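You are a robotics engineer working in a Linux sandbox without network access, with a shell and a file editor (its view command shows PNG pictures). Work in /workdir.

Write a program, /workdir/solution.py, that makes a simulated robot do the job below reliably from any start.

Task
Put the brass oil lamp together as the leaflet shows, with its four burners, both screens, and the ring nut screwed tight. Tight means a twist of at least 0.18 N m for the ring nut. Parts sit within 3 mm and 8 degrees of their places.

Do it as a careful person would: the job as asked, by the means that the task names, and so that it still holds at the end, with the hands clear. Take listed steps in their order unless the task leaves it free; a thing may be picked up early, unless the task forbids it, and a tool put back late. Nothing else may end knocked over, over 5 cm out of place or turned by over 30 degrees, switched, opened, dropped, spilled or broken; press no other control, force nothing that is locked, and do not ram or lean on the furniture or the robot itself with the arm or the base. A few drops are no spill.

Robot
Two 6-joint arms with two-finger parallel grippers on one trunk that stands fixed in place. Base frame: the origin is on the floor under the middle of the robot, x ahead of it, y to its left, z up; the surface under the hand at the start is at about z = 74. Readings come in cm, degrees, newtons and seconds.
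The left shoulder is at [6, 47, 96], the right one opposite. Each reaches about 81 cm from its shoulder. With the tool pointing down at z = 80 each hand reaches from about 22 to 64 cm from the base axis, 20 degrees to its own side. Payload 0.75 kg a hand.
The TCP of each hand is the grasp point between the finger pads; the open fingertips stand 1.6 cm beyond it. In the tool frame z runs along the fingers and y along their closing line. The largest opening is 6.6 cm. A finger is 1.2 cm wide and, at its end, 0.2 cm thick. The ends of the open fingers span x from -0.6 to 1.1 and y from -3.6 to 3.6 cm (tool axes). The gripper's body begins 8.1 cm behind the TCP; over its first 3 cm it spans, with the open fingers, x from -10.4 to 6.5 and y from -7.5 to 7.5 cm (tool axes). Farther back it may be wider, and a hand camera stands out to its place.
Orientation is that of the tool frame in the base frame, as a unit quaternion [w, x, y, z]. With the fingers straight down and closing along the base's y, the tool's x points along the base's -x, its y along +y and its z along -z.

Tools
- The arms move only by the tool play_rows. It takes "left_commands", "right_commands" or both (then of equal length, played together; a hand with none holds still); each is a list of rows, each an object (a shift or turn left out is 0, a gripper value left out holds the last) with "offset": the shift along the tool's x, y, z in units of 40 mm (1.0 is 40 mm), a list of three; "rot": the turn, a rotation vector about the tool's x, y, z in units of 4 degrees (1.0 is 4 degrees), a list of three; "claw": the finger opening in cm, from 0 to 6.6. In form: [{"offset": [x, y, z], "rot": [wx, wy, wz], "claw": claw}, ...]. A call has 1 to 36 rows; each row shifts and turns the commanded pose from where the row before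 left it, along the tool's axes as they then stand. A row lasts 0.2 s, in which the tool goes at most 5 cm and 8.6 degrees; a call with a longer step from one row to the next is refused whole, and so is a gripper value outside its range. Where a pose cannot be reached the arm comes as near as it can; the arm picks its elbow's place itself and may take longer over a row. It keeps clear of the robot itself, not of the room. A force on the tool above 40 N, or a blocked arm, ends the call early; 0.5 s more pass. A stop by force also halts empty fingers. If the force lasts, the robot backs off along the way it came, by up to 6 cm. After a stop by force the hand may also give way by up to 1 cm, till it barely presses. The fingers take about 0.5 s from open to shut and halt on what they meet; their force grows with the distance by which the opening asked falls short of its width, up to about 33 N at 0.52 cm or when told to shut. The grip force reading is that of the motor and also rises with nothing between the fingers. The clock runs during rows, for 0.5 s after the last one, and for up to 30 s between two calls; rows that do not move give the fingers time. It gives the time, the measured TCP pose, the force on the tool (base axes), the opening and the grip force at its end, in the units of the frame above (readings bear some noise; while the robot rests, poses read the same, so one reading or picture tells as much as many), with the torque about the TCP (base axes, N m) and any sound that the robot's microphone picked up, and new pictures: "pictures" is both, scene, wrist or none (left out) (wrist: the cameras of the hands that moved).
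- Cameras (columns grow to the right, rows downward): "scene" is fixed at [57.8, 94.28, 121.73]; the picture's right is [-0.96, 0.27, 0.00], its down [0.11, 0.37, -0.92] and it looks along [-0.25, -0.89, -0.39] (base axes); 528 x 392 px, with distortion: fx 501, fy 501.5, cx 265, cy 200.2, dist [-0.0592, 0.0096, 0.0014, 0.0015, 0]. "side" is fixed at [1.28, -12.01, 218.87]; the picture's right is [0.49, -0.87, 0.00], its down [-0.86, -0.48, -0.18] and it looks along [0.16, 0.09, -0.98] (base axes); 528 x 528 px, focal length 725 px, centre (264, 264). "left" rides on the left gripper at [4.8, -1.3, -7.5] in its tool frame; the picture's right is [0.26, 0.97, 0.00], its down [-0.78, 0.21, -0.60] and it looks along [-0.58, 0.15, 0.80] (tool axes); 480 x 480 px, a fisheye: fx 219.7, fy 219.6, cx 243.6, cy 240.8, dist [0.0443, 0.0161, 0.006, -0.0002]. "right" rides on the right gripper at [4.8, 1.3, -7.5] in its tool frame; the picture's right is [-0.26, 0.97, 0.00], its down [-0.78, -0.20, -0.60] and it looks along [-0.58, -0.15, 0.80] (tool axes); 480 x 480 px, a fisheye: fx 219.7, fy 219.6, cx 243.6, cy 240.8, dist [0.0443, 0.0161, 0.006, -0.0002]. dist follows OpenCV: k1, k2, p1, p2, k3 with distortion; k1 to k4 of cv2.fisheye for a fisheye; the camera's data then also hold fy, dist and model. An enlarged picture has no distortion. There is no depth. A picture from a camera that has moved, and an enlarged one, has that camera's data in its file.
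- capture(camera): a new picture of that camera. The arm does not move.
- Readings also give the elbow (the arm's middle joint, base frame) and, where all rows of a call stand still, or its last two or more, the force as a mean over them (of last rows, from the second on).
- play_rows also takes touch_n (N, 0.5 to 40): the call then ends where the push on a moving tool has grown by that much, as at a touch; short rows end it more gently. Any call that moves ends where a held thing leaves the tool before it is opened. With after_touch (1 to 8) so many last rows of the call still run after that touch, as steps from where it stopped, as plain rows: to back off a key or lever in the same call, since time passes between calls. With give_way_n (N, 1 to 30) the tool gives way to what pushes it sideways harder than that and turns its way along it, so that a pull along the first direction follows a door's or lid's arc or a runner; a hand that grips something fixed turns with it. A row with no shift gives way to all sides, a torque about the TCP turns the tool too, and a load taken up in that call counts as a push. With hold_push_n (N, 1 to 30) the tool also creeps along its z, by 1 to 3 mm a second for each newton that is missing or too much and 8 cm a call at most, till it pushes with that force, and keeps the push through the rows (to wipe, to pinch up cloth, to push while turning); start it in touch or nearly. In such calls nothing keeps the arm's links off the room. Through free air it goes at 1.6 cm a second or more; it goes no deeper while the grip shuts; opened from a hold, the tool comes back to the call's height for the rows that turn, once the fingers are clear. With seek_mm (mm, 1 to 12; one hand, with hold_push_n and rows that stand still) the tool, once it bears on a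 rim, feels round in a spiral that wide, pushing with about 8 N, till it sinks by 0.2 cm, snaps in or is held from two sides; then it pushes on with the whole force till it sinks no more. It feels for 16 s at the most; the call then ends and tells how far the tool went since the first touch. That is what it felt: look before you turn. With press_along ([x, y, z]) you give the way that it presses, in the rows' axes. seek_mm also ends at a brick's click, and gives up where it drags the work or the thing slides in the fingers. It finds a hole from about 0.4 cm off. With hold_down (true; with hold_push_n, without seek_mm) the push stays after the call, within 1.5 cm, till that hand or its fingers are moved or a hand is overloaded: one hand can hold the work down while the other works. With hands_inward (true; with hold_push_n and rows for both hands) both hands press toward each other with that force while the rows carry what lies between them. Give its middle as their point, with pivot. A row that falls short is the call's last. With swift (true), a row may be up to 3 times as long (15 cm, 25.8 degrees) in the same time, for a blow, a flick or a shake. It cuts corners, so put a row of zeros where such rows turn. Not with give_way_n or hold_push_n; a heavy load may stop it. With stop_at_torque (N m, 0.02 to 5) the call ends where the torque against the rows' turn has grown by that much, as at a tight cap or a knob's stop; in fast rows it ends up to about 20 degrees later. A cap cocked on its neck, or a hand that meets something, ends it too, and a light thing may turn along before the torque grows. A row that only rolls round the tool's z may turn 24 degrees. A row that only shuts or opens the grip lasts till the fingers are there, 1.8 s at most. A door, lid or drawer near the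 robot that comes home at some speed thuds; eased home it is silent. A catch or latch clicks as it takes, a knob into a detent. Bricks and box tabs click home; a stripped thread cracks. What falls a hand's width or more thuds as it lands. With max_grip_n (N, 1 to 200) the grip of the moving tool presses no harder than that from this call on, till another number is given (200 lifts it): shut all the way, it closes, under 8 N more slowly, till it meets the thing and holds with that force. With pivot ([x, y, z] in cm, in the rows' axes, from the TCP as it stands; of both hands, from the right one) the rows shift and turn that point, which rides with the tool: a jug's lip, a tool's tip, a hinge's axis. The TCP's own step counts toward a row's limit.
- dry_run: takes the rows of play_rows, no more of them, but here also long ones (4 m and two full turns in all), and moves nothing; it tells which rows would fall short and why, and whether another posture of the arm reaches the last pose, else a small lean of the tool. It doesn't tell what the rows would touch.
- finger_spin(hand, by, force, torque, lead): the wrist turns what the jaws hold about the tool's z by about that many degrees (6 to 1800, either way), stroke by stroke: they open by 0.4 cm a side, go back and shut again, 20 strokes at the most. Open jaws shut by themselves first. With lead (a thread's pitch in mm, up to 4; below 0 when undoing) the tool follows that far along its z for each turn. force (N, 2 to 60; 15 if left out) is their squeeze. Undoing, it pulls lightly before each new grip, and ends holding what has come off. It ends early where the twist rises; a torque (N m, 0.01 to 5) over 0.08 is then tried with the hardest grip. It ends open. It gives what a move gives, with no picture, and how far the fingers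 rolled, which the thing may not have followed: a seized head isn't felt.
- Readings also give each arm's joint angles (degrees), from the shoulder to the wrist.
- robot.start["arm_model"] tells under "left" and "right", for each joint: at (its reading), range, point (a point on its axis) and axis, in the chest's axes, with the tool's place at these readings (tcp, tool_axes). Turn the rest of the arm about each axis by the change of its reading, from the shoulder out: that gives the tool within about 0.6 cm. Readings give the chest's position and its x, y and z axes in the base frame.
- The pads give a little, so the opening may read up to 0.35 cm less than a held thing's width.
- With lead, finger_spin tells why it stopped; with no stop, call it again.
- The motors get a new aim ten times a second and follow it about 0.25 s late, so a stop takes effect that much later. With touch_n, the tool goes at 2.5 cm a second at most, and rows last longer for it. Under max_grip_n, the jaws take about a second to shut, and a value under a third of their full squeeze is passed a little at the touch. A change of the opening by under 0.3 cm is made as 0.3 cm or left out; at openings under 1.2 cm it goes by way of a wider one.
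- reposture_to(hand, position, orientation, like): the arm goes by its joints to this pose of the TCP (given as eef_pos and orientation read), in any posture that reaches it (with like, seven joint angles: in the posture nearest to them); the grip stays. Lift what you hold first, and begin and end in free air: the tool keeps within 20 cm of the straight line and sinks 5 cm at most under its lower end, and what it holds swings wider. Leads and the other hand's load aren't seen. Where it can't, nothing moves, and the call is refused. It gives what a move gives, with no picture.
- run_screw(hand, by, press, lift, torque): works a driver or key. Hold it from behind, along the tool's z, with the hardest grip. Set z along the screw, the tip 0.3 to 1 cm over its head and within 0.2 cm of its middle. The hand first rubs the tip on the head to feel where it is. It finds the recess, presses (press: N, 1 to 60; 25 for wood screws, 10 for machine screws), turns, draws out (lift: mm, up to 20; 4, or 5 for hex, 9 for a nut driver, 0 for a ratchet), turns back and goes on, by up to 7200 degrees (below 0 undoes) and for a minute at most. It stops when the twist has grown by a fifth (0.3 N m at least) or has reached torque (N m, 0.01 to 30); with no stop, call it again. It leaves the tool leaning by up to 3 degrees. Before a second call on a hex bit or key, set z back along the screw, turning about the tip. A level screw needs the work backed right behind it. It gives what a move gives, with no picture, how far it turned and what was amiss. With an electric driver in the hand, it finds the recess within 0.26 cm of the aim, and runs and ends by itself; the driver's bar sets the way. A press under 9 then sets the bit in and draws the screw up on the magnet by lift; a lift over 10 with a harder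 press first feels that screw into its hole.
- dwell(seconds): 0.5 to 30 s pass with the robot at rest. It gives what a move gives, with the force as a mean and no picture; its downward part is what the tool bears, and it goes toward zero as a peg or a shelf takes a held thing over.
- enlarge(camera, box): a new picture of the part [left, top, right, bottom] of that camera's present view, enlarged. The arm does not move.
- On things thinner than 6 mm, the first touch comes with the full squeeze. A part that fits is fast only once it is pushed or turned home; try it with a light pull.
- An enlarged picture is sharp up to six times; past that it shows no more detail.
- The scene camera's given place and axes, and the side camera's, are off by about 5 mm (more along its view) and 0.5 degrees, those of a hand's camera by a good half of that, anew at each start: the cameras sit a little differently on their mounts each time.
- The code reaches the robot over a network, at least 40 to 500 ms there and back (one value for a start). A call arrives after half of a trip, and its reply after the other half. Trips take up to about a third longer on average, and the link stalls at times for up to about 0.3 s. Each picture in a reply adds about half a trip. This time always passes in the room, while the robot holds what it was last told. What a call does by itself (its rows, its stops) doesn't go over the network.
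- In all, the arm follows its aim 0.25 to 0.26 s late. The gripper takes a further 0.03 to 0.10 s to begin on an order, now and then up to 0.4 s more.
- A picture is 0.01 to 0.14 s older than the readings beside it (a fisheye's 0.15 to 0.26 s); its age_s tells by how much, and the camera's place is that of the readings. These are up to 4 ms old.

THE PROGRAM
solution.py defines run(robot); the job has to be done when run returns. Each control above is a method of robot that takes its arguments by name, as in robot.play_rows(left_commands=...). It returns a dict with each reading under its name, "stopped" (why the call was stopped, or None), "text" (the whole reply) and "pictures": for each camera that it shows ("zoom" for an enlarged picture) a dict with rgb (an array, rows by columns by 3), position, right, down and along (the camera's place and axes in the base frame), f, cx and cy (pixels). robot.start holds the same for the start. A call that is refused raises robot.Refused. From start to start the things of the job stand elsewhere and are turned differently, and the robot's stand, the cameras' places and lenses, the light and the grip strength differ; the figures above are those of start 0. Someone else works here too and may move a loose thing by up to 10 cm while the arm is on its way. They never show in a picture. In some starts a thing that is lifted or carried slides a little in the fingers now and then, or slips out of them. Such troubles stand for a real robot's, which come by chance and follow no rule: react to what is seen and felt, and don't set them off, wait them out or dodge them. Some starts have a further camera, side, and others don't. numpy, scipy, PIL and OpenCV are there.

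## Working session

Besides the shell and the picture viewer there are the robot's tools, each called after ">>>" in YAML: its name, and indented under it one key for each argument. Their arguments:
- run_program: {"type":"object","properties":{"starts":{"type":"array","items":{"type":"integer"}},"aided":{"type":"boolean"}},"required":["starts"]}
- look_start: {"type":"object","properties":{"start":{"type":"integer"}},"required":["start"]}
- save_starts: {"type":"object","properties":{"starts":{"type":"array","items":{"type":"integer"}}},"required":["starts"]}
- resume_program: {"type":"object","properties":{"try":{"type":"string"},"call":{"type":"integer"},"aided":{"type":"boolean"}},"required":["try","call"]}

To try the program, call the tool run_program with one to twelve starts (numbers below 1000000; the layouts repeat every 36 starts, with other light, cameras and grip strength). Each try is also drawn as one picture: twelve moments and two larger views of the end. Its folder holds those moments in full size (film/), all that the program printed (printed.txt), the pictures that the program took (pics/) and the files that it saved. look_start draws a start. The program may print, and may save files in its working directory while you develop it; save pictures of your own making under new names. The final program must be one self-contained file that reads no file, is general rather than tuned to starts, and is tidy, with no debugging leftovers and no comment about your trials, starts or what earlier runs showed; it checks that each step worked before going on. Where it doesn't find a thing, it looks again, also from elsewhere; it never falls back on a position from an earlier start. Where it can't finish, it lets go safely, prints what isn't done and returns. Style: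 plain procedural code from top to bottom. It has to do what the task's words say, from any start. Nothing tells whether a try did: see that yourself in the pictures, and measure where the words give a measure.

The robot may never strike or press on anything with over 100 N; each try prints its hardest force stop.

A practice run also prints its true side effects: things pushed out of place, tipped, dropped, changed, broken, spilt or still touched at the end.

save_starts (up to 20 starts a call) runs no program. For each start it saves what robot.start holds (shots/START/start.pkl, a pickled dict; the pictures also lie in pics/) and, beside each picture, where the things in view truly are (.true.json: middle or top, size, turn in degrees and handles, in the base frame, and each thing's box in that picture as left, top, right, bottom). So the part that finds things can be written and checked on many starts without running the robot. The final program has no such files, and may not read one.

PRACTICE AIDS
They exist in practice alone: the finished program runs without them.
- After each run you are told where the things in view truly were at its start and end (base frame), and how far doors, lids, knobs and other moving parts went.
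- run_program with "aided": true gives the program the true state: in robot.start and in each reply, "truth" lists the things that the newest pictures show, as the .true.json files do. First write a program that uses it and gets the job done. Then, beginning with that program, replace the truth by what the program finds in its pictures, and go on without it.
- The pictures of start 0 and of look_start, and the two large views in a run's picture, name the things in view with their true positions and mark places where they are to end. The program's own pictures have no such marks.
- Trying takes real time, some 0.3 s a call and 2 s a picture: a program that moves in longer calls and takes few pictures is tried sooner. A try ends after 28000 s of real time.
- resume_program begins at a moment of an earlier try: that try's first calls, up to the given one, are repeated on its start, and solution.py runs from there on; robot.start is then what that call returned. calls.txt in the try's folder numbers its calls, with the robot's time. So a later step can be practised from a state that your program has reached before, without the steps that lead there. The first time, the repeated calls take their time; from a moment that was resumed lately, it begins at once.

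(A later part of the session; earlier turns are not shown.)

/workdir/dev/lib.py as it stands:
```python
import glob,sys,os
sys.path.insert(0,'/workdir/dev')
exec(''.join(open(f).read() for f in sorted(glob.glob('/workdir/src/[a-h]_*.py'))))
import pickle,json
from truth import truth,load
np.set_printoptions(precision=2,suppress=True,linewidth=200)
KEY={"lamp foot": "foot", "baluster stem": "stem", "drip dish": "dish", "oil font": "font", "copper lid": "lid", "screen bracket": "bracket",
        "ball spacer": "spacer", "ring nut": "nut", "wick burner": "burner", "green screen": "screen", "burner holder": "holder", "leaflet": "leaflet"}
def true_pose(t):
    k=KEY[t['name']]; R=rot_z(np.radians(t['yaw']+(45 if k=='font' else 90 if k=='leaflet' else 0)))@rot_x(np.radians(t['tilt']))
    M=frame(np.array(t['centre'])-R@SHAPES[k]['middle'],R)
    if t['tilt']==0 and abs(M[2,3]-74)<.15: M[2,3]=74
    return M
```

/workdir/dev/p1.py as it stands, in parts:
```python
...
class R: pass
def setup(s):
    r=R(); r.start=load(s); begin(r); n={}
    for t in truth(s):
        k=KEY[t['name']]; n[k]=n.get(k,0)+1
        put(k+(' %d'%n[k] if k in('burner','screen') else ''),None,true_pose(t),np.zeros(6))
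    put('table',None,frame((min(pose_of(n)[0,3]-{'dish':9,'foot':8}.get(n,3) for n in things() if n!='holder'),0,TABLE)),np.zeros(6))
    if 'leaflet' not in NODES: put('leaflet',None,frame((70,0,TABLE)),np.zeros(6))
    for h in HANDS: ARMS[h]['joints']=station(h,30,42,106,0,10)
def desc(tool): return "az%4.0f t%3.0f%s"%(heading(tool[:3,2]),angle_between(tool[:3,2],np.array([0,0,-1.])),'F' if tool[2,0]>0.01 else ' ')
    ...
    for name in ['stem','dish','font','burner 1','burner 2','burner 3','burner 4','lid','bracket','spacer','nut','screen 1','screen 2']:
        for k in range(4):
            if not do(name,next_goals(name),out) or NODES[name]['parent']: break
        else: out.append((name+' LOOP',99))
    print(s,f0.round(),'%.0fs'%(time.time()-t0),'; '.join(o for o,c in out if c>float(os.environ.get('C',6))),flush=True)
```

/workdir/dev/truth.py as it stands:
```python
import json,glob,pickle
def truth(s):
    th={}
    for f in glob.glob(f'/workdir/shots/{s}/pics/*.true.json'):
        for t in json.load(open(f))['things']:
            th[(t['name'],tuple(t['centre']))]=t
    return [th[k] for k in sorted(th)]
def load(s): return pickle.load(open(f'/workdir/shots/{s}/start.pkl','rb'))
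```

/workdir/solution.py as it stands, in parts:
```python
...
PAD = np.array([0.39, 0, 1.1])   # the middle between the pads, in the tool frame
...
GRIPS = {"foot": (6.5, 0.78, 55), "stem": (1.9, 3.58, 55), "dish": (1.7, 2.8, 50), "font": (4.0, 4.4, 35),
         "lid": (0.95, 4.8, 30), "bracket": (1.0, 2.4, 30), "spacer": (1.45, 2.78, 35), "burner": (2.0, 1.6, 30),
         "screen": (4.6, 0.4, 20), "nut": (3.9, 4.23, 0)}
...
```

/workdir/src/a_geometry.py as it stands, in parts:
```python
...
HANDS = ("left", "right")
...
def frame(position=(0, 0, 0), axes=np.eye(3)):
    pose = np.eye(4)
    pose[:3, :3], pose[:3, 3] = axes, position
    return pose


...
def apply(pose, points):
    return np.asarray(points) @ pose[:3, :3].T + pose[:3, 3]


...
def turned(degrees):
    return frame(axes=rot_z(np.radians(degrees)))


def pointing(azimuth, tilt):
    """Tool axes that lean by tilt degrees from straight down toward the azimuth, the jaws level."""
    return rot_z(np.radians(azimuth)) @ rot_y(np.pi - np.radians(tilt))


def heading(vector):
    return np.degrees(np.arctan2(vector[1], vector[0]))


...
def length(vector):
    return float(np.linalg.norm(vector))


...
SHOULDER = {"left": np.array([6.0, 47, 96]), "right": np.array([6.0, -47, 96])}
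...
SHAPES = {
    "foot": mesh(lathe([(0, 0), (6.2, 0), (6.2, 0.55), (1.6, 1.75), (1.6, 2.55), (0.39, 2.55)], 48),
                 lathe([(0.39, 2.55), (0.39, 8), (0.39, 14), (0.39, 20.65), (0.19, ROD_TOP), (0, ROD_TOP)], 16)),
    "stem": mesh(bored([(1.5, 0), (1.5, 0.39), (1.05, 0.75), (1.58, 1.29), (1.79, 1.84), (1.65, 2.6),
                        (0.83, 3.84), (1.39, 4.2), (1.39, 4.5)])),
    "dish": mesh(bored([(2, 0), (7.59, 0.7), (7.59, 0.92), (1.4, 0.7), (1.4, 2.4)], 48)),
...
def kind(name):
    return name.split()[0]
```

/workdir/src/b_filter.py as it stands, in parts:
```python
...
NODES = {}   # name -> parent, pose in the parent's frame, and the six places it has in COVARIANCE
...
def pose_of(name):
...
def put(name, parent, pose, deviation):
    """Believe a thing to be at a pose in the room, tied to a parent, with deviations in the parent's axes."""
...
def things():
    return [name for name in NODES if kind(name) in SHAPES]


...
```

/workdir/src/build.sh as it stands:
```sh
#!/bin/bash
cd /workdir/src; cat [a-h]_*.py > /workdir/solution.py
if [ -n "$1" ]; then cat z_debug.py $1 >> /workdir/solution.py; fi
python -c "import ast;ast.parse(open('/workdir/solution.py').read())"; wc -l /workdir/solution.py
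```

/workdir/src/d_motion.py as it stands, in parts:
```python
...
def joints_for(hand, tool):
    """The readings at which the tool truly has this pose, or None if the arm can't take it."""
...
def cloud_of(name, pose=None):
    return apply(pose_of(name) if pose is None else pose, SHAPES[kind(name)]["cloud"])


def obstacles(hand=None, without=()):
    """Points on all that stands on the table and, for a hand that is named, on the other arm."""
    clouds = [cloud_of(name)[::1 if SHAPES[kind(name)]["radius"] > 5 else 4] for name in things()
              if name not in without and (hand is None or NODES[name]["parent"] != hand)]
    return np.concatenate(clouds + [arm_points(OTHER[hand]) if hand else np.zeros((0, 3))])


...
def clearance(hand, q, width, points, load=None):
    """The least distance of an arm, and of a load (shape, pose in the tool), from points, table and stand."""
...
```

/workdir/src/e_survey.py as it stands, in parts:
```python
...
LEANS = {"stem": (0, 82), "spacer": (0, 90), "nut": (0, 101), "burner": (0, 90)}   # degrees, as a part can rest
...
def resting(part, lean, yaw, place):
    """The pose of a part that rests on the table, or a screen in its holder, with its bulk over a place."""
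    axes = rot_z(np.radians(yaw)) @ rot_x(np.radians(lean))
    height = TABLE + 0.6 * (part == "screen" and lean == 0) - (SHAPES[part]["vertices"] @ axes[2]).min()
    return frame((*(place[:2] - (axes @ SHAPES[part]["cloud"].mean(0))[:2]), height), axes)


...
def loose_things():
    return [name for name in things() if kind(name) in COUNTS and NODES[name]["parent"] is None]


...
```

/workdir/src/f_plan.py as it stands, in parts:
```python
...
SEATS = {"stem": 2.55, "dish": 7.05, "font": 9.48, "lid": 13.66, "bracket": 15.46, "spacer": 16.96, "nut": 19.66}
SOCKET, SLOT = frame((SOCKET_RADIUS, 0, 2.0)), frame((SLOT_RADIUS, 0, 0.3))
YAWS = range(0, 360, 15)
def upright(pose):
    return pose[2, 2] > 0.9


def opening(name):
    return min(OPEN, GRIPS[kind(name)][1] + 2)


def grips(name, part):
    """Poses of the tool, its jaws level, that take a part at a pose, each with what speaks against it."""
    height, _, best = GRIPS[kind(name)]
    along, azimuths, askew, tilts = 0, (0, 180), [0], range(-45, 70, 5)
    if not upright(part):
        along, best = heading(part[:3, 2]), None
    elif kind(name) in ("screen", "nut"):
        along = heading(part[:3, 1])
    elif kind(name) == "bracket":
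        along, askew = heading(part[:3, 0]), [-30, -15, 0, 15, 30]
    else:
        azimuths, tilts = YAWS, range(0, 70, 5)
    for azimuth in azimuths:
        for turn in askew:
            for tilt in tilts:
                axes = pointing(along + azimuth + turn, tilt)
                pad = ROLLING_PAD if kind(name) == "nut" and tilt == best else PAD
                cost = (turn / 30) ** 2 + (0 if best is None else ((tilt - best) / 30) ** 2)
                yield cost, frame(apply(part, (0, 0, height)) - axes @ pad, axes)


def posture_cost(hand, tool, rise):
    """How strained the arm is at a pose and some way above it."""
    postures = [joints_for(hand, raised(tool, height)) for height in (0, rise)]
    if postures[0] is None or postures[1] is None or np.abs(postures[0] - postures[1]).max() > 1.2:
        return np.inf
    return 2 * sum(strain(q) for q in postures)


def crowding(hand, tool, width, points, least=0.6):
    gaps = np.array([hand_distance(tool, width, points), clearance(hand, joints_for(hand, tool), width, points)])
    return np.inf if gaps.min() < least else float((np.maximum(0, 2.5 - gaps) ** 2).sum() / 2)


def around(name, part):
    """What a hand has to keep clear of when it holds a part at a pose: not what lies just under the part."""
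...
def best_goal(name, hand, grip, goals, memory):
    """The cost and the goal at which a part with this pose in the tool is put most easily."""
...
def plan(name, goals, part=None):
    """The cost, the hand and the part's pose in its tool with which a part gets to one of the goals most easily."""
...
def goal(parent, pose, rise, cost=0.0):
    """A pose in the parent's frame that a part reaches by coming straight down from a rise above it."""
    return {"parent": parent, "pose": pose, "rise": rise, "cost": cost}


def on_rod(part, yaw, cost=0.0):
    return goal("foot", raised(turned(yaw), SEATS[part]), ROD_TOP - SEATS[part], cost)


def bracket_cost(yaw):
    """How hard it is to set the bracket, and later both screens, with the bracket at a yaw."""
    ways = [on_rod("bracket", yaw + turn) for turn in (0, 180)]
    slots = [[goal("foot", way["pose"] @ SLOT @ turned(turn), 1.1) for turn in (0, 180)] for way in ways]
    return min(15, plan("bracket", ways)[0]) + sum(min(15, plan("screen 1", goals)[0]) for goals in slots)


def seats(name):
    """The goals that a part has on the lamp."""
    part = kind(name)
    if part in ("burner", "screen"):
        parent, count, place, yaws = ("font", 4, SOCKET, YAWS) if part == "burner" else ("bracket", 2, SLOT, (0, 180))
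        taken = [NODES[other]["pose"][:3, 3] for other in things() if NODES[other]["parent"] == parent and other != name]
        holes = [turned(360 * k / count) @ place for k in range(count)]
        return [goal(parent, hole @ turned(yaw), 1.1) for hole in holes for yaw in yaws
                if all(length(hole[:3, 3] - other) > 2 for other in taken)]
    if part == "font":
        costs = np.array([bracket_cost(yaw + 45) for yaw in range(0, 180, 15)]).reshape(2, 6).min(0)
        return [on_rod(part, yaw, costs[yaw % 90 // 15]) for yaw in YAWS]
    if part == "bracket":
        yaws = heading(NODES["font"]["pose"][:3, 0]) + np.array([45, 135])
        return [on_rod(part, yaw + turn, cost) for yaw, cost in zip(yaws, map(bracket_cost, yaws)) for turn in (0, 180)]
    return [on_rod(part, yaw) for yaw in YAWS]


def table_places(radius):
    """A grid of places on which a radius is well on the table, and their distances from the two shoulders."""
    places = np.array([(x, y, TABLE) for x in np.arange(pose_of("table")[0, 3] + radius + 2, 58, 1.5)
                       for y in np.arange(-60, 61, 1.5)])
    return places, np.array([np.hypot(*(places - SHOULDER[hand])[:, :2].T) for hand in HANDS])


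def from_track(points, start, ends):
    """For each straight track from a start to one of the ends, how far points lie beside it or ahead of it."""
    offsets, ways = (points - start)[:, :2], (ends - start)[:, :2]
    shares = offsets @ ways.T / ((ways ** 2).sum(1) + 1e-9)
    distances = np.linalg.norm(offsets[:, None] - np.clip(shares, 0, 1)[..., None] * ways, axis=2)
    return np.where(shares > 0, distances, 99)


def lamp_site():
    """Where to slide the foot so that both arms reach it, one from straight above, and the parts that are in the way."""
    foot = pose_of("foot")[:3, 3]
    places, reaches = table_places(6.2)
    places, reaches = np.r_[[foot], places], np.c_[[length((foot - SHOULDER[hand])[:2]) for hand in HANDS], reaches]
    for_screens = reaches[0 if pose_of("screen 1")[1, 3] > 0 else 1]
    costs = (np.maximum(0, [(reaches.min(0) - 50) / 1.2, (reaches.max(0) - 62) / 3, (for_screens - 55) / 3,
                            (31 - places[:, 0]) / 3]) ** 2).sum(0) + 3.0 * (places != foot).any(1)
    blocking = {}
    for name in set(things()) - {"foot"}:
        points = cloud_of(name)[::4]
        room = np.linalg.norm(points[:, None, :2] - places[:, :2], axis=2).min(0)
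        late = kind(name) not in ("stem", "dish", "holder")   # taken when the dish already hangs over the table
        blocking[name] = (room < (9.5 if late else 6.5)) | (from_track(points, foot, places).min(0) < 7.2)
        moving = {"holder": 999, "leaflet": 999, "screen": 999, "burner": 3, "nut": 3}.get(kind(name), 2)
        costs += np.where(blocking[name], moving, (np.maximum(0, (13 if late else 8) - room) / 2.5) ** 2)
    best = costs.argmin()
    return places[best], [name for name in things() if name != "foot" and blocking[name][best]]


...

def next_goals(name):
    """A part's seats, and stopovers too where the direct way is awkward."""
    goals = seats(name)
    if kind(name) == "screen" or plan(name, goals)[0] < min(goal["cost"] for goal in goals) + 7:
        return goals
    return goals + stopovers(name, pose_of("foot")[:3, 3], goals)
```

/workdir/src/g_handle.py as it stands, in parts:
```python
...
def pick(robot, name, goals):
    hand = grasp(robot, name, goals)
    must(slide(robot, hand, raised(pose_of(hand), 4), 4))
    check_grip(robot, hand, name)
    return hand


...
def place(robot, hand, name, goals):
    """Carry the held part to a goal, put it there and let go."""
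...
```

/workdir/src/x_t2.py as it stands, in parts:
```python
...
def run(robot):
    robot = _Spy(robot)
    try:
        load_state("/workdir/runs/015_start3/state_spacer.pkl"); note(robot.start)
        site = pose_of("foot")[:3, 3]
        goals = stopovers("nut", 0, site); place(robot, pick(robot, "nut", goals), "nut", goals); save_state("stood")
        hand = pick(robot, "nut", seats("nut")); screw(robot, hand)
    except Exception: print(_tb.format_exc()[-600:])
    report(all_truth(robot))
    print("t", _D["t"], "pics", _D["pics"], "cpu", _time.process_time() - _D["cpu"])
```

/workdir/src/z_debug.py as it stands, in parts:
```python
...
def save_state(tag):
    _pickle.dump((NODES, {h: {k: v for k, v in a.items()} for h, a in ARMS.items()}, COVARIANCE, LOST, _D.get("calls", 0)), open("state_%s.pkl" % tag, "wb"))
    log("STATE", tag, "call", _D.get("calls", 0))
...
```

```bash
cd /workdir/src; python - <<'E'
s=open('f_plan.py').read()
i=s.index('def bracket_cost'); j=s.index('def seats')
s=s[:i]+'''def imagine_lamp(site, yaw, without=()):
    """For planning, let the lamp stand at a site, all but its screens on, the bracket at a yaw. Gives what undoes it."""
    foot = frame(site, pose_of("foot")[:3, :3])
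    poses = {"foot": foot, **{part: foot @ on_rod(part, yaw + 45 * (part == "font"))["pose"] for part in SEATS}}
    poses.update({"burner %d" % (k + 1): poses["font"] @ turned(90 * k) @ SOCKET for k in range(4)})
    before = {name: NODES[name] for name in poses if name not in without}
    NODES.update({name: {**node, "parent": None, "pose": poses[name]} for name, node in before.items()})
    return before


def screens_cost(site, yaw):
    """How hard it will be to set the screens with the lamp at a site and its bracket at a yaw."""
    before = imagine_lamp(site, yaw)
    slots = [[goal("bracket", turned(end) @ SLOT @ turned(turn), 1.1) for turn in (0, 180)] for end in (0, 180)]
    cost = sum(min(20, plan(name, goals)[0]) for goals in slots for name in ("screen 1", "screen 2")) / 2
    NODES.update(before)
    return cost


def bracket_cost(yaw):
    direct = plan("bracket", [on_rod("bracket", yaw + turn) for turn in (0, 180)])[0]
    return min(10, direct) / 2 + screens_cost(pose_of("foot")[:3, 3], yaw)


'''+s[j:]
s=s.replace('''        return [on_rod(part, yaw + turn, cost) for yaw, cost in zip(yaws, map(bracket_cost, yaws)) for turn in (0, 180)]''',
'''        costs = [screens_cost(pose_of("foot")[:3, 3], yaw) for yaw in yaws]
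        return [on_rod(part, yaw + turn, cost) for yaw, cost in zip(yaws, costs) for turn in (0, 180)]''')
i=s.index('def lamp_site'); j=s.index('def next_goals')
s=s[:i]+'''def spread_out(places, costs, spacing, count):
    """The numbers of the cheapest places that lie some way apart."""
    chosen, costs = [], costs.copy()
    while len(chosen) < count and costs.min() < 60:
        chosen.append(costs.argmin())
        costs[np.linalg.norm(places - places[chosen[-1]], axis=1) < spacing] = np.inf
    return chosen


def lamp_site():
    """Where to slide the foot so that both arms reach it, one from straight above, and the parts that are in the way."""
    foot = pose_of("foot")[:3, 3]
    places, reaches = table_places(6.2)
    places, reaches = np.r_[[foot], places], np.c_[[length((foot - SHOULDER[hand])[:2]) for hand in HANDS], reaches]
    costs = (np.maximum(0, [(reaches.min(0) - 49.5) / 1.0, (reaches.max(0) - 62) / 3, (31 - places[:, 0]) / 3]) ** 2).sum(0)
    costs[1:] += 3
    blocking = {}
    for name in set(things()) - {"foot"}:
        points = cloud_of(name)[::4]
        room = np.linalg.norm(points[:, None, :2] - places[:, :2], axis=2).min(0)
        late = kind(name) not in ("stem", "dish", "holder")   # taken when the dish already hangs over the table
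        blocking[name] = (room < (9.5 if late else 6.5)) | (from_track(points, foot, places).min(0) < 7.2)
        moving = {"holder": 99, "leaflet": 99, "screen": 99, "burner": 3, "nut": 3}.get(kind(name), 2)
        costs += np.where(blocking[name], moving, (np.maximum(0, (13 if late else 8) - room) / 2.5) ** 2)
    best = (np.inf, 0)
    for i in spread_out(places, costs, 2.5, 10):
        if costs[i] < best[0]:
            best = min(best, (costs[i] + min(screens_cost(places[i], yaw) for yaw in range(0, 180, 30)), i))
    site, blockers = places[best[1]], [name for name in blocking if blocking[name][best[1]]]
    for name in set(loose_things()) - {"foot", "stem", "dish", "screen 1", "screen 2", *blockers}:
        if length(pose_of(name)[:3, 3] - site) < 22:
            before = imagine_lamp(site, 0, [name, "bracket"])
            if plan(name, [goal(None, pose_of(name), 1)])[0] > 10:
                blockers.append(name)
            NODES.update(before)
    return site, sorted(blockers, key=lambda name: length(pose_of(name)[:3, 3] - foot))


def stopovers(name, site, onward=()):
    """Goals on the table, clear of the lamp's way to its site, at which a part can be taken anew for onward goals."""
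    part, radius, foot, goals = kind(name), SHAPES[kind(name)]["radius"], pose_of("foot")[:3, 3], []
    places, reaches = table_places(radius)
    points = obstacles(without=[name])
    room = np.array([np.hypot(*(points - place)[:, :2].T).min() for place in places]) - radius
    to_lamp = np.minimum(from_track(places, foot, np.array([site]))[:, 0] + 5, np.linalg.norm(places - site, axis=1))
    costs = (np.maximum(0, [(5 - room) / 2, (reaches.min(0) - 52) / 4, (36 - reaches.min(0)) / 3, (27 - places[:, 0]) / 3,
                            (radius + (9 if onward else 15) - to_lamp) / 1.5]) ** 2).sum(0)
    costs += reaches.max(0) / (12 if onward else 30) + 99 * (room < 1.2)
    for i in spread_out(places, costs, 6, 14):
        for yaw in range(0, 180, 30) if part == "bracket" else [0]:
            further = plan(name, onward, resting(part, 0, yaw, places[i]))[0] if onward else 0
            if not upright(pose_of(name)):
                further = min(further, 15)
            if further < np.inf:
                goals += [goal(None, resting(part, 0, yaw + turn, places[i]), 1, costs[i] + further)
                          for turn in ((0, 180) if part == "bracket" else range(0, 360, 20))]
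        if not upright(pose_of(name)):   # at worst it is turned, lying, so that its foot points away from the arm
            away = heading(min((places[i] - SHOULDER[hand] for hand in HANDS), key=length))
            goals += [goal(None, resting(part, LEANS[part][1], away - 90 + turn, places[i]), 1, costs[i] + 35)
                      for turn in (-30, 0, 30)]
    return goals


'''+s[j:]
open('f_plan.py','w').write(s)
E
cd ../dev; python - <<'E'
exec(open('lib.py').read())
M=resting('nut',101,0,np.zeros(2)); print(M[:3,2], heading(-M[:3,2]))
E
export OMP_NUM_THREADS=1; (timeout 570 python p1.py $(seq 0 11) > o1.txt 2>&1 &  timeout 570 python p1.py $(seq 18 29) > o2.txt 2>&1; wait); cat o1.txt o2.txt
```

```text
[ 0.   -0.98 -0.19] 90.0
0 [28. -0.] 67s nut l 8.5(3.2) @47,39; foot l 4.5(2.2) @27,-3; stem l 8.0(2.2); dish l 6.4(2.5)
1 [53.  7.] 41s stem r 1.8(0.4) @52,-29; foot r 3.9(2.2) @33,9; dish l 6.2(2.7); bracket r 6.1(2.6); nut r 3.8(2.4) @50,-21; nut r 7.9(3.7) @48,10
2 [38. 10.] 116s dish l 6.0(2.7); bracket r 7.2(2.4); nut FAIL
3 [51.  3.] 154s stem r 1.7(0.2) @56,-33; foot r 3.5(1.9) @36,12; bracket r 4.4(2.1) @53,-41; bracket r 10.7(4.4); nut r 5.8(4.4) @42,-27; nut r 1.3(0.2) @33,-1
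4 [49.  1.] 41s bracket l 4.6(0.9) @54,51; stem r 1.8(0.4) @53,-30; foot r 3.9(2.2) @34,8; nut r 6.5(4.1) @31,-6
5 [47.  5.] 50s nut l 4.6(1.3) @49,20L; foot r 3.7(2.1) @35,8; burner 3 r 4.8(1.1) @37,-26L; bracket r 6.7(2.6); nut l 2.2(1.1) @51,15L; nut l 2.5(1.2) @51,15L; nut l 2.5(1.2) @51,15L; nut l 2.5(1.2) @51,15L; nut LOOP
6 [46.  5.] 81s burner 1 l 0.6(0.0) @45,18; foot r 3.9(2.3) @33,6; stem l 6.1(2.5); bracket FAIL; nut r 7.9(5.0) @47,-28L; nut r 6.9(3.1) @30,-8; nut l 2.3(0.1) @36,24; screen 2 FAIL
18 [27. -4.] 37s dish l 6.5(2.4); nut r 3.8(2.2) @47,-14
19 [41.  8.] 68s foot r 3.9(2.1) @35,10; stem l 7.1(2.6); nut r 2.6(1.2) @34,-21L; nut r 2.2(1.1) @34,-21L; nut r 2.2(1.1) @34,-21L; nut r 2.2(1.1) @34,-21L; nut LOOP
20 [42.  6.] 51s spacer r 1.3(0.5) @51,-21; burner 1 l 0.8(0.0) @36,26; foot r 3.7(2.0) @36,8; stem l 6.1(2.4); dish l 6.0(2.5); nut r 4.2(0.1) @35,-26; nut FAIL
21 [55.  5.] 50s stem l 1.8(0.3) @55,33; foot r 3.7(2.5) @34,6; nut r 6.4(0.9) @31,-9; nut l 1.1(0.0) @51,19
22 [37.  3.] 34s foot r 4.4(2.5) @31,4; nut r 13.0(4.3) @43,-27; nut FAIL
23 [30.  5.] 48s nut r 2.6(1.3) @43,-7L; nut r 2.6(1.1) @43,-6L; nut r 2.2(1.1) @43,-6L; nut r 2.2(1.1) @43,-6L; nut LOOP
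24 [36. -2.] 42s stem l 2.0(0.1) @47,16; foot r 4.6(2.2) @32,6; nut r 3.6(1.7) @47,7
25 [50.  6.] 44s stem r 1.6(0.2) @56,-31; foot r 3.7(2.3) @36,8; bracket r 6.8(2.2); spacer FAIL; nut r 5.4(3.2) @33,-20; nut l 4.9(2.0) @49,16
26 [50. -2.] 30s stem r 1.8(0.6) @57,-37; foot r 3.9(2.2) @37,9; bracket r 6.9(2.5); nut r 10.8(2.7) @34,-6; nut l 2.3(0.2) @49,18
27 [35. 10.] 90s bracket r 8.4(2.5); nut r 2.9(1.3) @54,-20L; nut r 2.2(1.1) @39,-26L; nut r 2.2(1.1) @39,-26L; nut r 2.2(1.1) @39,-26L; nut LOOP
28 [40. -9.] 33s foot l 3.9(2.2) @34,-9; nut r 6.7(4.3) @43,9; nut l 0.9(0.0) @31,6
```

```bash
cd /workdir/src; python - <<'E'
s=open('f_plan.py').read()
s=s.replace('''# at worst it is turned, lying, so that its foot points away from the arm''','''# at worst it is only turned, to lie across the arm's direction''')
s=s.replace('''away - 90 + turn, places[i]), 1, costs[i] + 35)
                      for turn in (-30, 0, 30)]''','''away + turn, places[i]), 1, costs[i] + 35)
                      for turn in (0, 180)]''')
open('f_plan.py','w').write(s)
E
cd ../dev; cat > p2.py <<'E'
from p1 import *
def why(name,part=None):
    part=pose_of(name) if part is None else part; pts=around(name,part)
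    for h in HANDS:
        r=[(c+posture_cost(h,t,7),t) for c,t in grips(name,part)]; r=[(c,crowding(h,t,opening(name),pts),t) for c,t in r if c<99]
        ok=sorted([x for x in r if x[1]<99],key=lambda x:x[0]+x[1]); print('  ',name,part[:2,3],'yaw %.0f'%heading(part[:3,0]),h,'reach',len(r),'free',len(ok),[(round(a,1),round(b,1),desc(t)) for a,b,t in ok[:2]])
for s,site,name,wo in ((2,(38.2,9.9),'nut',[]),(6,(33,6),'bracket',['spacer','nut']),(25,(36,8),'spacer',['nut']),(6,(33,6),'screen 2',[]),(20,(36,8),'nut',[])):
    setup(s); print(s,'holder',pose_of('holder')[:2,3],'leaflet',pose_of('leaflet')[:2,3],'table',pose_of('table')[0,3]); imagine_lamp(np.r_[site,74],0,[name]+wo)
    if s==20: put('nut',None,resting('nut',0,0,np.array([35,-26.])),np.zeros(6))
    why(name)
    if s==20:
        for p in ((48,10),(50,15),(25,-5),(30,-6),(48,5),(22,0),(36,24)):
            M=resting('nut',0,0,np.array(p,float)); print(p,plan('nut',seats('nut'),M)[:2],plan('nut',[goal(None,M@turned(y),1) for y in YAWS])[:2])
E
python p2.py
```

```text
2 holder [35.3 -7.6] leaflet [67.25  5.1 ] table 21.6
   nut [58.29 -5.39] yaw 72 left reach 0 free 0 []
   nut [58.29 -5.39] yaw 72 right reach 0 free 0 []
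6 holder [ 40.9 -17. ] leaflet [70.  0.] table 25.2
   bracket [61.3 -9.5] yaw 91 left reach 0 free 0 []
   bracket [61.3 -9.5] yaw 91 right reach 24 free 0 []
25 holder [ 49.3 -17.7] leaflet [70.  0.] table 27.3
   spacer [ 63.1 -10.3] yaw -44 left reach 0 free 0 []
   spacer [ 63.1 -10.3] yaw -44 right reach 40 free 0 []
6 holder [ 40.9 -17. ] leaflet [70.  0.] table 25.2
   screen 2 [ 47.4 -18.6] yaw -74 left reach 0 free 0 []
   screen 2 [ 47.4 -18.6] yaw -74 right reach 34 free 34 [(0.1, 0.0, 'az  16 t 15 '), (0.1, 0.0, 'az  16 t 20 ')]
20 holder [ 37.3 -12.5] leaflet [70.  0.] table 24.9
   nut [ 35. -26.] yaw 0 left reach 0 free 0 []
   nut [ 35. -26.] yaw 0 right reach 46 free 43 [(0.3, 0.0, 'az -90 t  5F'), (0.4, 0.0, 'az -90 t 10F')]
(48, 10) (inf, None) (inf, None)
(50, 15) (2.034570592096438, 'left') (inf, None)
(25, -5) (0.8680507168568166, 'left') (0.5900050775771497, 'right')
(30, -6) (0.6064941232815543, 'left') (1.3497686318269688, 'right')
(48, 5) (inf, None) (6.267553300165495, 'right')
(22, 0) (inf, None) (2.062027616328197, 'right')
(36, 24) (2.319564931347861, 'left') (inf, None)
```

```bash
cd /workdir/dev; cat > p3.py <<'E'
from p1 import *
def why(name):
    part=pose_of(name); pts=around(name,part); h=GRIPS[kind(name)][0]; R=[]
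    for az in range(-30,130,5):
        for t in range(0,70,3):
            ax=pointing(az,t); T=frame(apply(part,(0,0,h))-ax@PAD,ax); c=posture_cost('right',T,7); c2=posture_cost('right',T,3)
            if c2<99: R.append((round(clearance('right',joints_for('right',T),opening(name),pts),2),az,t,round(c,1),round(c2,1)))
    print(name,part[:2,3],heading(part[:3,0]),[pose_of('screen %d'%i)[:2,3] for i in(1,2)],heading(pose_of('screen 1')[:3,0]))
    for az in range(-30,130,10): print('   ',sorted([r for r in R if r[1]==az])[-1:],end='')
    print()
for s,name in ((6,'bracket'),(25,'spacer')):
    setup(s); del NODES['leaflet']; why(name)
print([ (s,[t['centre'][:2] for t in truth(s) if t['name']=='leaflet']) for s in range(36)])
E
python p3.py
```

```text
bracket [61.3 -9.5] 91.0 [array([ 45.7, -12.8]), array([ 47.4, -18.6])] -74.0
    []    []    [(1.1, -10, 51, 2.2, 2.3)]    [(1.12, 0, 30, 1.6, 1.8)]    [(1.14, 10, 24, 3.2, 3.6)]    [(1.14, 20, 24, 1.4, 1.5)]    [(1.09, 30, 24, 0.8, 0.9)]    [(0.81, 40, 24, 0.9, 0.9)]    [(0.46, 50, 24, 1.6, 1.7)]    [(0.4, 60, 27, 1.2, 1.3)]    [(0.42, 70, 30, 2.0, 2.3)]    [(0.57, 80, 39, 2.7, 3.2)]    []    []    []    []
spacer [ 63.1 -10.3] -44.0 [array([ 54.9, -21.3]), array([ 55.2, -15.3])] -93.0
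    []    []    [(0.0, -10, 63, 4.0, 4.4)]    [(0.0, 0, 66, 3.4, 3.6)]    [(0.21, 10, 30, 1.1, 1.2)]    [(0.0, 20, 66, 8.4, 8.7)]    [(0.0, 30, 42, 1.5, 2.0)]    [(0.0, 40, 60, inf, 11.9)]    [(0.0, 50, 66, 6.3, 6.6)]    [(0.39, 60, 30, 2.0, 2.3)]    [(0.08, 70, 36, 2.2, 2.6)]    []    []    []    []    []
[(0, [[69.3, 0.9]]), (1, []), (2, [[76.4, 5.1]]), (3, []), (4, [[74.2, 6.0]]), (5, []), (6, []), (7, []), (8, []), (9, [[73.9, 2.3]]), (10, [[78.1, 11.2]]), (11, []), (12, []), (13, []), (14, []), (15, [[76.8, 11.7]]), (16, [[77.4, -13.5]]), (17, [[76.2, -6.9]]), (18, [[68.5, -16.9]]), (19, []), (20, []), (21, []), (22, []), (23, [[71.2, -11.2]]), (24, []), (25, []), (26, []), (27, []), (28, []), (29, [[76.0, 17.9]]), (30, []), (31, []), (32, []), (33, []), (34, []), (35, [])]
```

```bash
cd /workdir/src; python - <<'E'
def sub(f,a,b,n=1):
    s=open(f).read(); assert a in s,(f,a); open(f,'w').write(s.replace(a,b,n))
sub('f_plan.py','def crowding(hand, tool, width, points, least=0.6):','def crowding(hand, tool, width, points):')
sub('f_plan.py','''    return np.inf if gaps.min() < least else float((np.maximum(0, 2.5 - gaps) ** 2).sum() / 2)''','''    return np.inf if gaps.min() < 0.25 else float((np.maximum(0, 2.5 - gaps) ** 2).sum() / 2 + 20 * max(0, 0.7 - gaps.min()))''')
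sub('f_plan.py','''        along, best = heading(part[:3, 2]), None
''','''        along, best = heading(part[:3, 2]), None
        askew = [-50, -25, 0, 25, 50] if kind(name) == "nut" else [0]
''')
sub('f_plan.py','''cost = (turn / 30) ** 2 +''','''cost = (turn / 20) ** 2 +''')
sub('f_plan.py','''    part, radius, foot, goals = kind(name), SHAPES[kind(name)]["radius"], pose_of("foot")[:3, 3], []
''','''    part, foot, goals = kind(name), pose_of("foot")[:3, 3], []
    radius = np.linalg.norm(SHAPES[part]["vertices"][:, :2], axis=1).max()
''')
sub('f_plan.py','radius + 2, 58, 1.5)','radius + 1.5, 58, 1.5)')
sub('x_t2.py','''        goals = stopovers("nut", 0, site); place(robot, pick(robot, "nut", goals), "nut", goals); save_state("stood")
''','''        for k in range(4):
            goals = next_goals("nut"); c, h, g = plan("nut", goals)
            if best_goal("nut", h, g, goals, {})[1]["parent"]: break
            place(robot, pick(robot, "nut", goals), "nut", goals); save_state("stood%d" % k)
''')
E
./build.sh x_t2.py
```

```text
1655 /workdir/solution.py
```

>>> resume_program:
  try: "015_start3"
  call: 578
  aided: true

```text
start 3: the program ran to its end; ended at 1143 s after 184 calls; force stops 0; side effects: lamp ring is still touched; picture: runs/018_start3/film.png
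truly, at the start (base frame, cm): lamp foot middle [51.1, 3.4, 84.5], turned 95.0 degrees; baluster stem middle [32.9, 10.8, 76.2], turned -15.0 degrees; drip dish middle [40.3, 28.8, 75.2], turned 91.0 degrees; oil font middle [57.5, 24.9, 76.1], turned -175.0 degrees; wick burner middle [39.6, -27.3, 75.6], turned -131.0 degrees; wick burner middle [37.0, -3.8, 75.6], turned 69.0 degrees; wick burner middle [39.3, 0.6, 75.6], turned 55.0 degrees; wick burner middle [62.2, 5.5, 75.6], turned 108.0 degrees; copper lid middle [65.0, 42.0, 74.9], turned -75.0 degrees; screen bracket middle [57.1, -17.1, 74.7], turned 95.0 degrees; ball spacer middle [30.5, 1.4, 75.4], turned 170.0 degrees; green screen middle [48.7, -10.4, 78.2], turned -87.0 degrees; green screen middle [49.1, -16.3, 78.2], turned -87.0 degrees; ring nut middle [48.8, -25.8, 74.9], turned 89.0 degrees; burner holder middle [43.1, -13.4, 74.8], turned -87.0 degrees
truly, at the end (base frame, cm): lamp foot middle [35.7, 6.9, 84.6], turned 93.0 degrees; baluster stem middle [35.7, 6.9, 78.9], turned -16.0 degrees; drip dish middle [35.7, 6.9, 82.4], turned 116.0 degrees; oil font middle [35.7, 6.8, 85.7], turned 129.0 degrees; wick burner middle [34.7, 0.0, 87.6], turned -29.0 degrees; wick burner middle [29.6, 7.4, 87.2], turned 5.0 degrees; wick burner middle [36.4, 13.0, 87.2], turned 59.0 degrees; wick burner middle [41.9, 6.2, 87.1], turned 49.0 degrees; copper lid middle [35.8, 6.8, 88.7], turned -127.0 degrees; screen bracket middle [35.8, 6.8, 90.3], turned 123.0 degrees; ball spacer middle [35.8, 6.8, 92.4], turned 164.0 degrees; green screen middle [48.7, -10.4, 78.2], turned -87.0 degrees; green screen middle [49.1, -16.3, 78.2], turned -87.0 degrees; ring nut middle [35.9, 6.8, 97.1], turned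 -3.0 degrees; burner holder middle [43.1, -13.4, 74.8], turned -87.0 degrees
t 1142.5 pics 76 cpu 71.351024131
```

```bash
cd /workdir; grep -v "fit f\|  ->" runs/018_start3/log.txt | sed -n '1,/offsets/p' | awk '/STATE lined/{f=1} f||/STATE|TROUBLE|> p| off /' | cut -c1-200 | sed 's/\([0-9]\.[0-9][0-9]\)[0-9]*/\1/g; s/  */ /g' | head -70
```

```text
 784.1 > pick nut
 834.7 > place right nut
 853.1 STATE stood0 call 600
 853.1 > pick nut
 873.7 > place right nut
 885.4 STATE stood1 call 620
 885.4 > pick nut
 902.9 > place right nut
 913.4 STATE stood2 call 640
 913.4 > pick nut
 940.7 > place left nut
 961.0 STATE stood3 call 664
 961.0 > pick nut
 991.9 off [ 0.01 -0.08 1.99] [-0.15 -0.06 -0.21] [ True True]
 991.9 STATE lined call 692
 991.9 in hand [-0.06 -0.06 4.17] [-0. 0.02 -1. ]
 994.6 move left call 693 [35.81 7.05 98.83] az 29 tilt 1 miss [-0. 0.06 -0.06] 0.0 F [9.7, -12.6, 2.9] w 3.94
 994.6 down 1.04 [-0.03 0.06 0.98] [9.7, -12.6, 2.9]
 996.8 move left call 696 [35.9 7.12 98.46] az 30 tilt 2 miss [0.08 0.13 0.07] 0.4 F [4.6, -5.2, 12.5] w 3.92
 996.8 down 0.54 [0.09 0.15 0.67] [4.6, -5.2, 12.5]
1001.9 move left call 699 [36.05 6.99 98.44] az 15 tilt 2 miss [0.24 0.08 0.25] 0.7 F [-2.0, 2.9, -7.9] w 3.92
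1001.9 stroke 0 [-52.86 28.72 62.99 -0.29 88.87 89.59] [-0.47, -0.48, 0.06] [-2.0, 2.9, -7.9] None
1001.9 nut [0.02 0.01 0.74] 1.21 true [35.7, 7.1, 97.5] yaw 125.0 tilt 0 err [ 0.25 -0.19 -0.09]
1003.7 jaws left 5.6 -> 5.62 0.0 [-0.9, 1.8, -3.3]
1010.8 move left call 703 [35.72 6.91 98.65] az 1 tilt 2 miss [-0.12 -0.11 0.14] 0.2 F [4.8, -5.0, -0.6] w 5.62
1010.8 free nut [-0.14 -0.06 0.78] 0.23 true [35.7, 7.1, 97.5] yaw 125.0 tilt 0 err [ 0.19 -0.16 -0.04]
1013.0 jaws left 0 -> 3.94 21.8 [3.7, -5.7, 0.1]
1020.0 move left call 707 [36.12 7.1 98.49] az 7 tilt 2 miss [0.33 0.18 0.13] 0.9 F [-0.2, 2.8, -0.1] w 3.97
1020.0 stroke 1 [-52.75 28.53 63.31 -0.15 88.44 89.44] [0.18, 0.17, 0.04] [-0.2, 2.8, -0.1] None
1020.0 nut [ 0.01 -0.01 0.71] 0.92 true [35.8, 7.0, 97.4] yaw -54.0 tilt 0 err [ 0.18 -0.01 -0.01]
1021.8 jaws left 5.6 -> 5.56 0.0 [0.5, -0.6, 3.0]
1028.8 move left call 711 [35.99 7.06 98.16] az 22 tilt 2 miss [ 0. 0.08 -0.29] 0.6 F [-1.8, 2.6, 0.7] w 5.56
1028.8 free nut [-0.13 -0.13 0.69] 0.19 true [35.8, 7.0, 97.4] yaw -54.0 tilt 0 err [ 0.12 -0.08 -0.03]
1031.6 jaws left 0 -> 3.89 22.3 [2.9, -4.3, 6.6]
1038.6 move left call 715 [35.97 6.99 97.74] az 33 tilt 2 miss [-0.14 -0.12 -0.07] 0.4 F [3.6, -6.3, 10.8] w 3.75
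1038.6 stroke 2 [-53.15 29.4 63.32 0.28 88.52 89.5 ] [0.19, 0.02, 0.06] [3.6, -6.3, 10.8] None
1038.6 nut [0.1 0.09 0.54] 1.43 true [35.7, 7.0, 97.4] yaw 128.0 tilt 0 err [ 0.4 0.08 -0.18]
1040.1 jaws left 5.6 -> 5.56 0.0 [-7.0, 8.3, -2.5]
1047.1 move left call 719 [36.14 7.11 97.51] az 45 tilt 3 miss [ 0.02 0.05 -0.33] 0.6 F [1.3, -1.6, 1.6] w 5.56
1047.1 free nut [0.13 0.13 0.57] 0.24 true [35.7, 7.0, 97.4] yaw 128.0 tilt 0 err [ 0.42 0.1 -0.15]
1049.3 jaws left 0 -> 3.65 21.5 [0.9, -1.6, 5.3]
1056.5 move left call 723 [35.84 6.86 97.14] az 52 tilt 2 miss [-0.04 -0.01 0.05] 0.9 F [-4.1, 5.8, 1.7] w 3.54
1056.5 stroke 3 [-53.15 30.12 63.26 0.17 88.62 89.14] [-0.06, 0.01, 0.08] [-4.1, 5.8, 1.7] None
1056.5 nut [0.14 0.12 0.52] 2.05 true [35.8, 7.0, 97.3] yaw -52.0 tilt 0 err [ 0.29 0. -0.1 ]
1058.2 jaws left 5.6 -> 5.56 0.1 [-0.7, 2.7, 1.9]
1065.2 move left call 727 [35.88 6.93 97.03] az 56 tilt 2 miss [-0.04 -0.04 -0.19] 0.4 F [-3.7, 5.4, -1.1] w 5.56
1065.2 free nut [0.06 0.06 0.55] 0.04 true [35.8, 7.0, 97.3] yaw -53.0 tilt 0 err [ 0.26 0.03 -0.07]
1067.7 jaws left 0 -> 3.59 21.9 [-6.9, 9.6, 0.8]
1074.7 move left call 731 [35.92 6.98 96.57] az 69 tilt 3 miss [ 0.22 0.26 -0.08] 1.2 F [-5.6, 10.9, 0.0] w 3.48
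1074.7 stroke 4 [-53.05 30.8 63.27 0.2 88.76 89.13] [-0.45, -0.27, 0.09] [-5.6, 10.9, 0.0] None
1074.7 nut [-0.1 0.12 0.16] 4.81 true [35.7, 7.0, 97.2] yaw 134.0 tilt 0 err [ 0.09 -0.14 -0.37]
1076.5 jaws left 5.6 -> 5.59 0.1 [-6.2, 9.6, -2.1]
1083.5 move left call 735 [35.73 6.85 96.43] az 75 tilt 2 miss [-0.08 -0.07 -0.16] 0.3 F [-5.3, 6.9, -1.3] w 5.59
1083.5 free nut [-0.33 -0.03 0.18] 4.58 true [35.7, 7.0, 97.2] yaw 134.0 tilt 0 err [-0.13 -0.29 -0.35]
1085.7 jaws left 0 -> 3.1 21.4 [-3.7, 5.3, -0.6]
1094.7 move left call 739 [36.03 7.17 96.23] az -121 tilt 2 miss [-0.18 0.12 0.14] 1.0 F [-0.4, -1.6, -7.1] w 3.0
1094.7 stroke 5 [-51.21 28.92 67.08 -4.04 84.65 88.91] [0.29, 0.36, 0.05] [-0.4, -1.6, -7.1] None
1094.7 nut [0.11 0.17 0.24] 3.61 true [35.8, 7.0, 97.2] yaw -37.0 tilt 0 err [ 0.39 0.31 -0.29]
1096.6 jaws left 5.6 -> 5.59 0.2 [3.9, -5.1, -2.6]
1103.6 move left call 743 [36.19 7.34 96.8 ] az -108 tilt 2 miss [0.03 0.12 0.4 ] 0.9 F [0.1, -0.6, -3.5] w 5.59
1103.6 free nut [0.13 0.14 0.36] 0.27 true [35.8, 6.9, 97.2] yaw -38.0 tilt 0 err [ 0.3 0.18 -0.16]
1105.9 jaws left 0 -> 3.29 21.3 [6.7, -8.4, 0.1]
1113.1 move left call 747 [35.44 6.4 96.47] az -107 tilt 3 miss [-0.59 -0.67 0.07] 0.8 F [-10.4, 5.6, -0.4] w 3.13
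1113.1 stroke 6 [-52.04 28.72 66.92 -4.34 84.1 88.84] [-0.33, -0.13, 0.11] [-10.4, 5.6, -0.4] None
1113.1 nut [-0.1 -0.13 0.3 ] 3.62 true [35.6, 7.0, 97.1] yaw 141.0 tilt 0 err [ 0.34 -0.05 -0.13]
1114.9 jaws left 5.6 -> 5.62 0.1 [-6.2, 7.8, -2.6]
1121.9 move left call 751 [36.15 6.73 96.56] az -90 tilt 3 miss [ 0.07 -0.15 0.01] 0.4 F [-1.0, 1.3, 1.6] w 5.62
1121.9 free nut [0.48 0.32 0.29] 2.98 true [35.6, 7.0, 97.1] yaw 140.0 tilt 0 err [ 0.89 0.37 -0.14]
1124.2 jaws left 0 -> 3.38 22.1 [-6.3, 8.0, 0.5]
1131.7 move left call 755 [35.59 6.64 96.33] az 59 tilt 1 miss [-0.02 0.26 0.16] 1.3 F [-12.6, 16.1, 0.3] w 2.32
```

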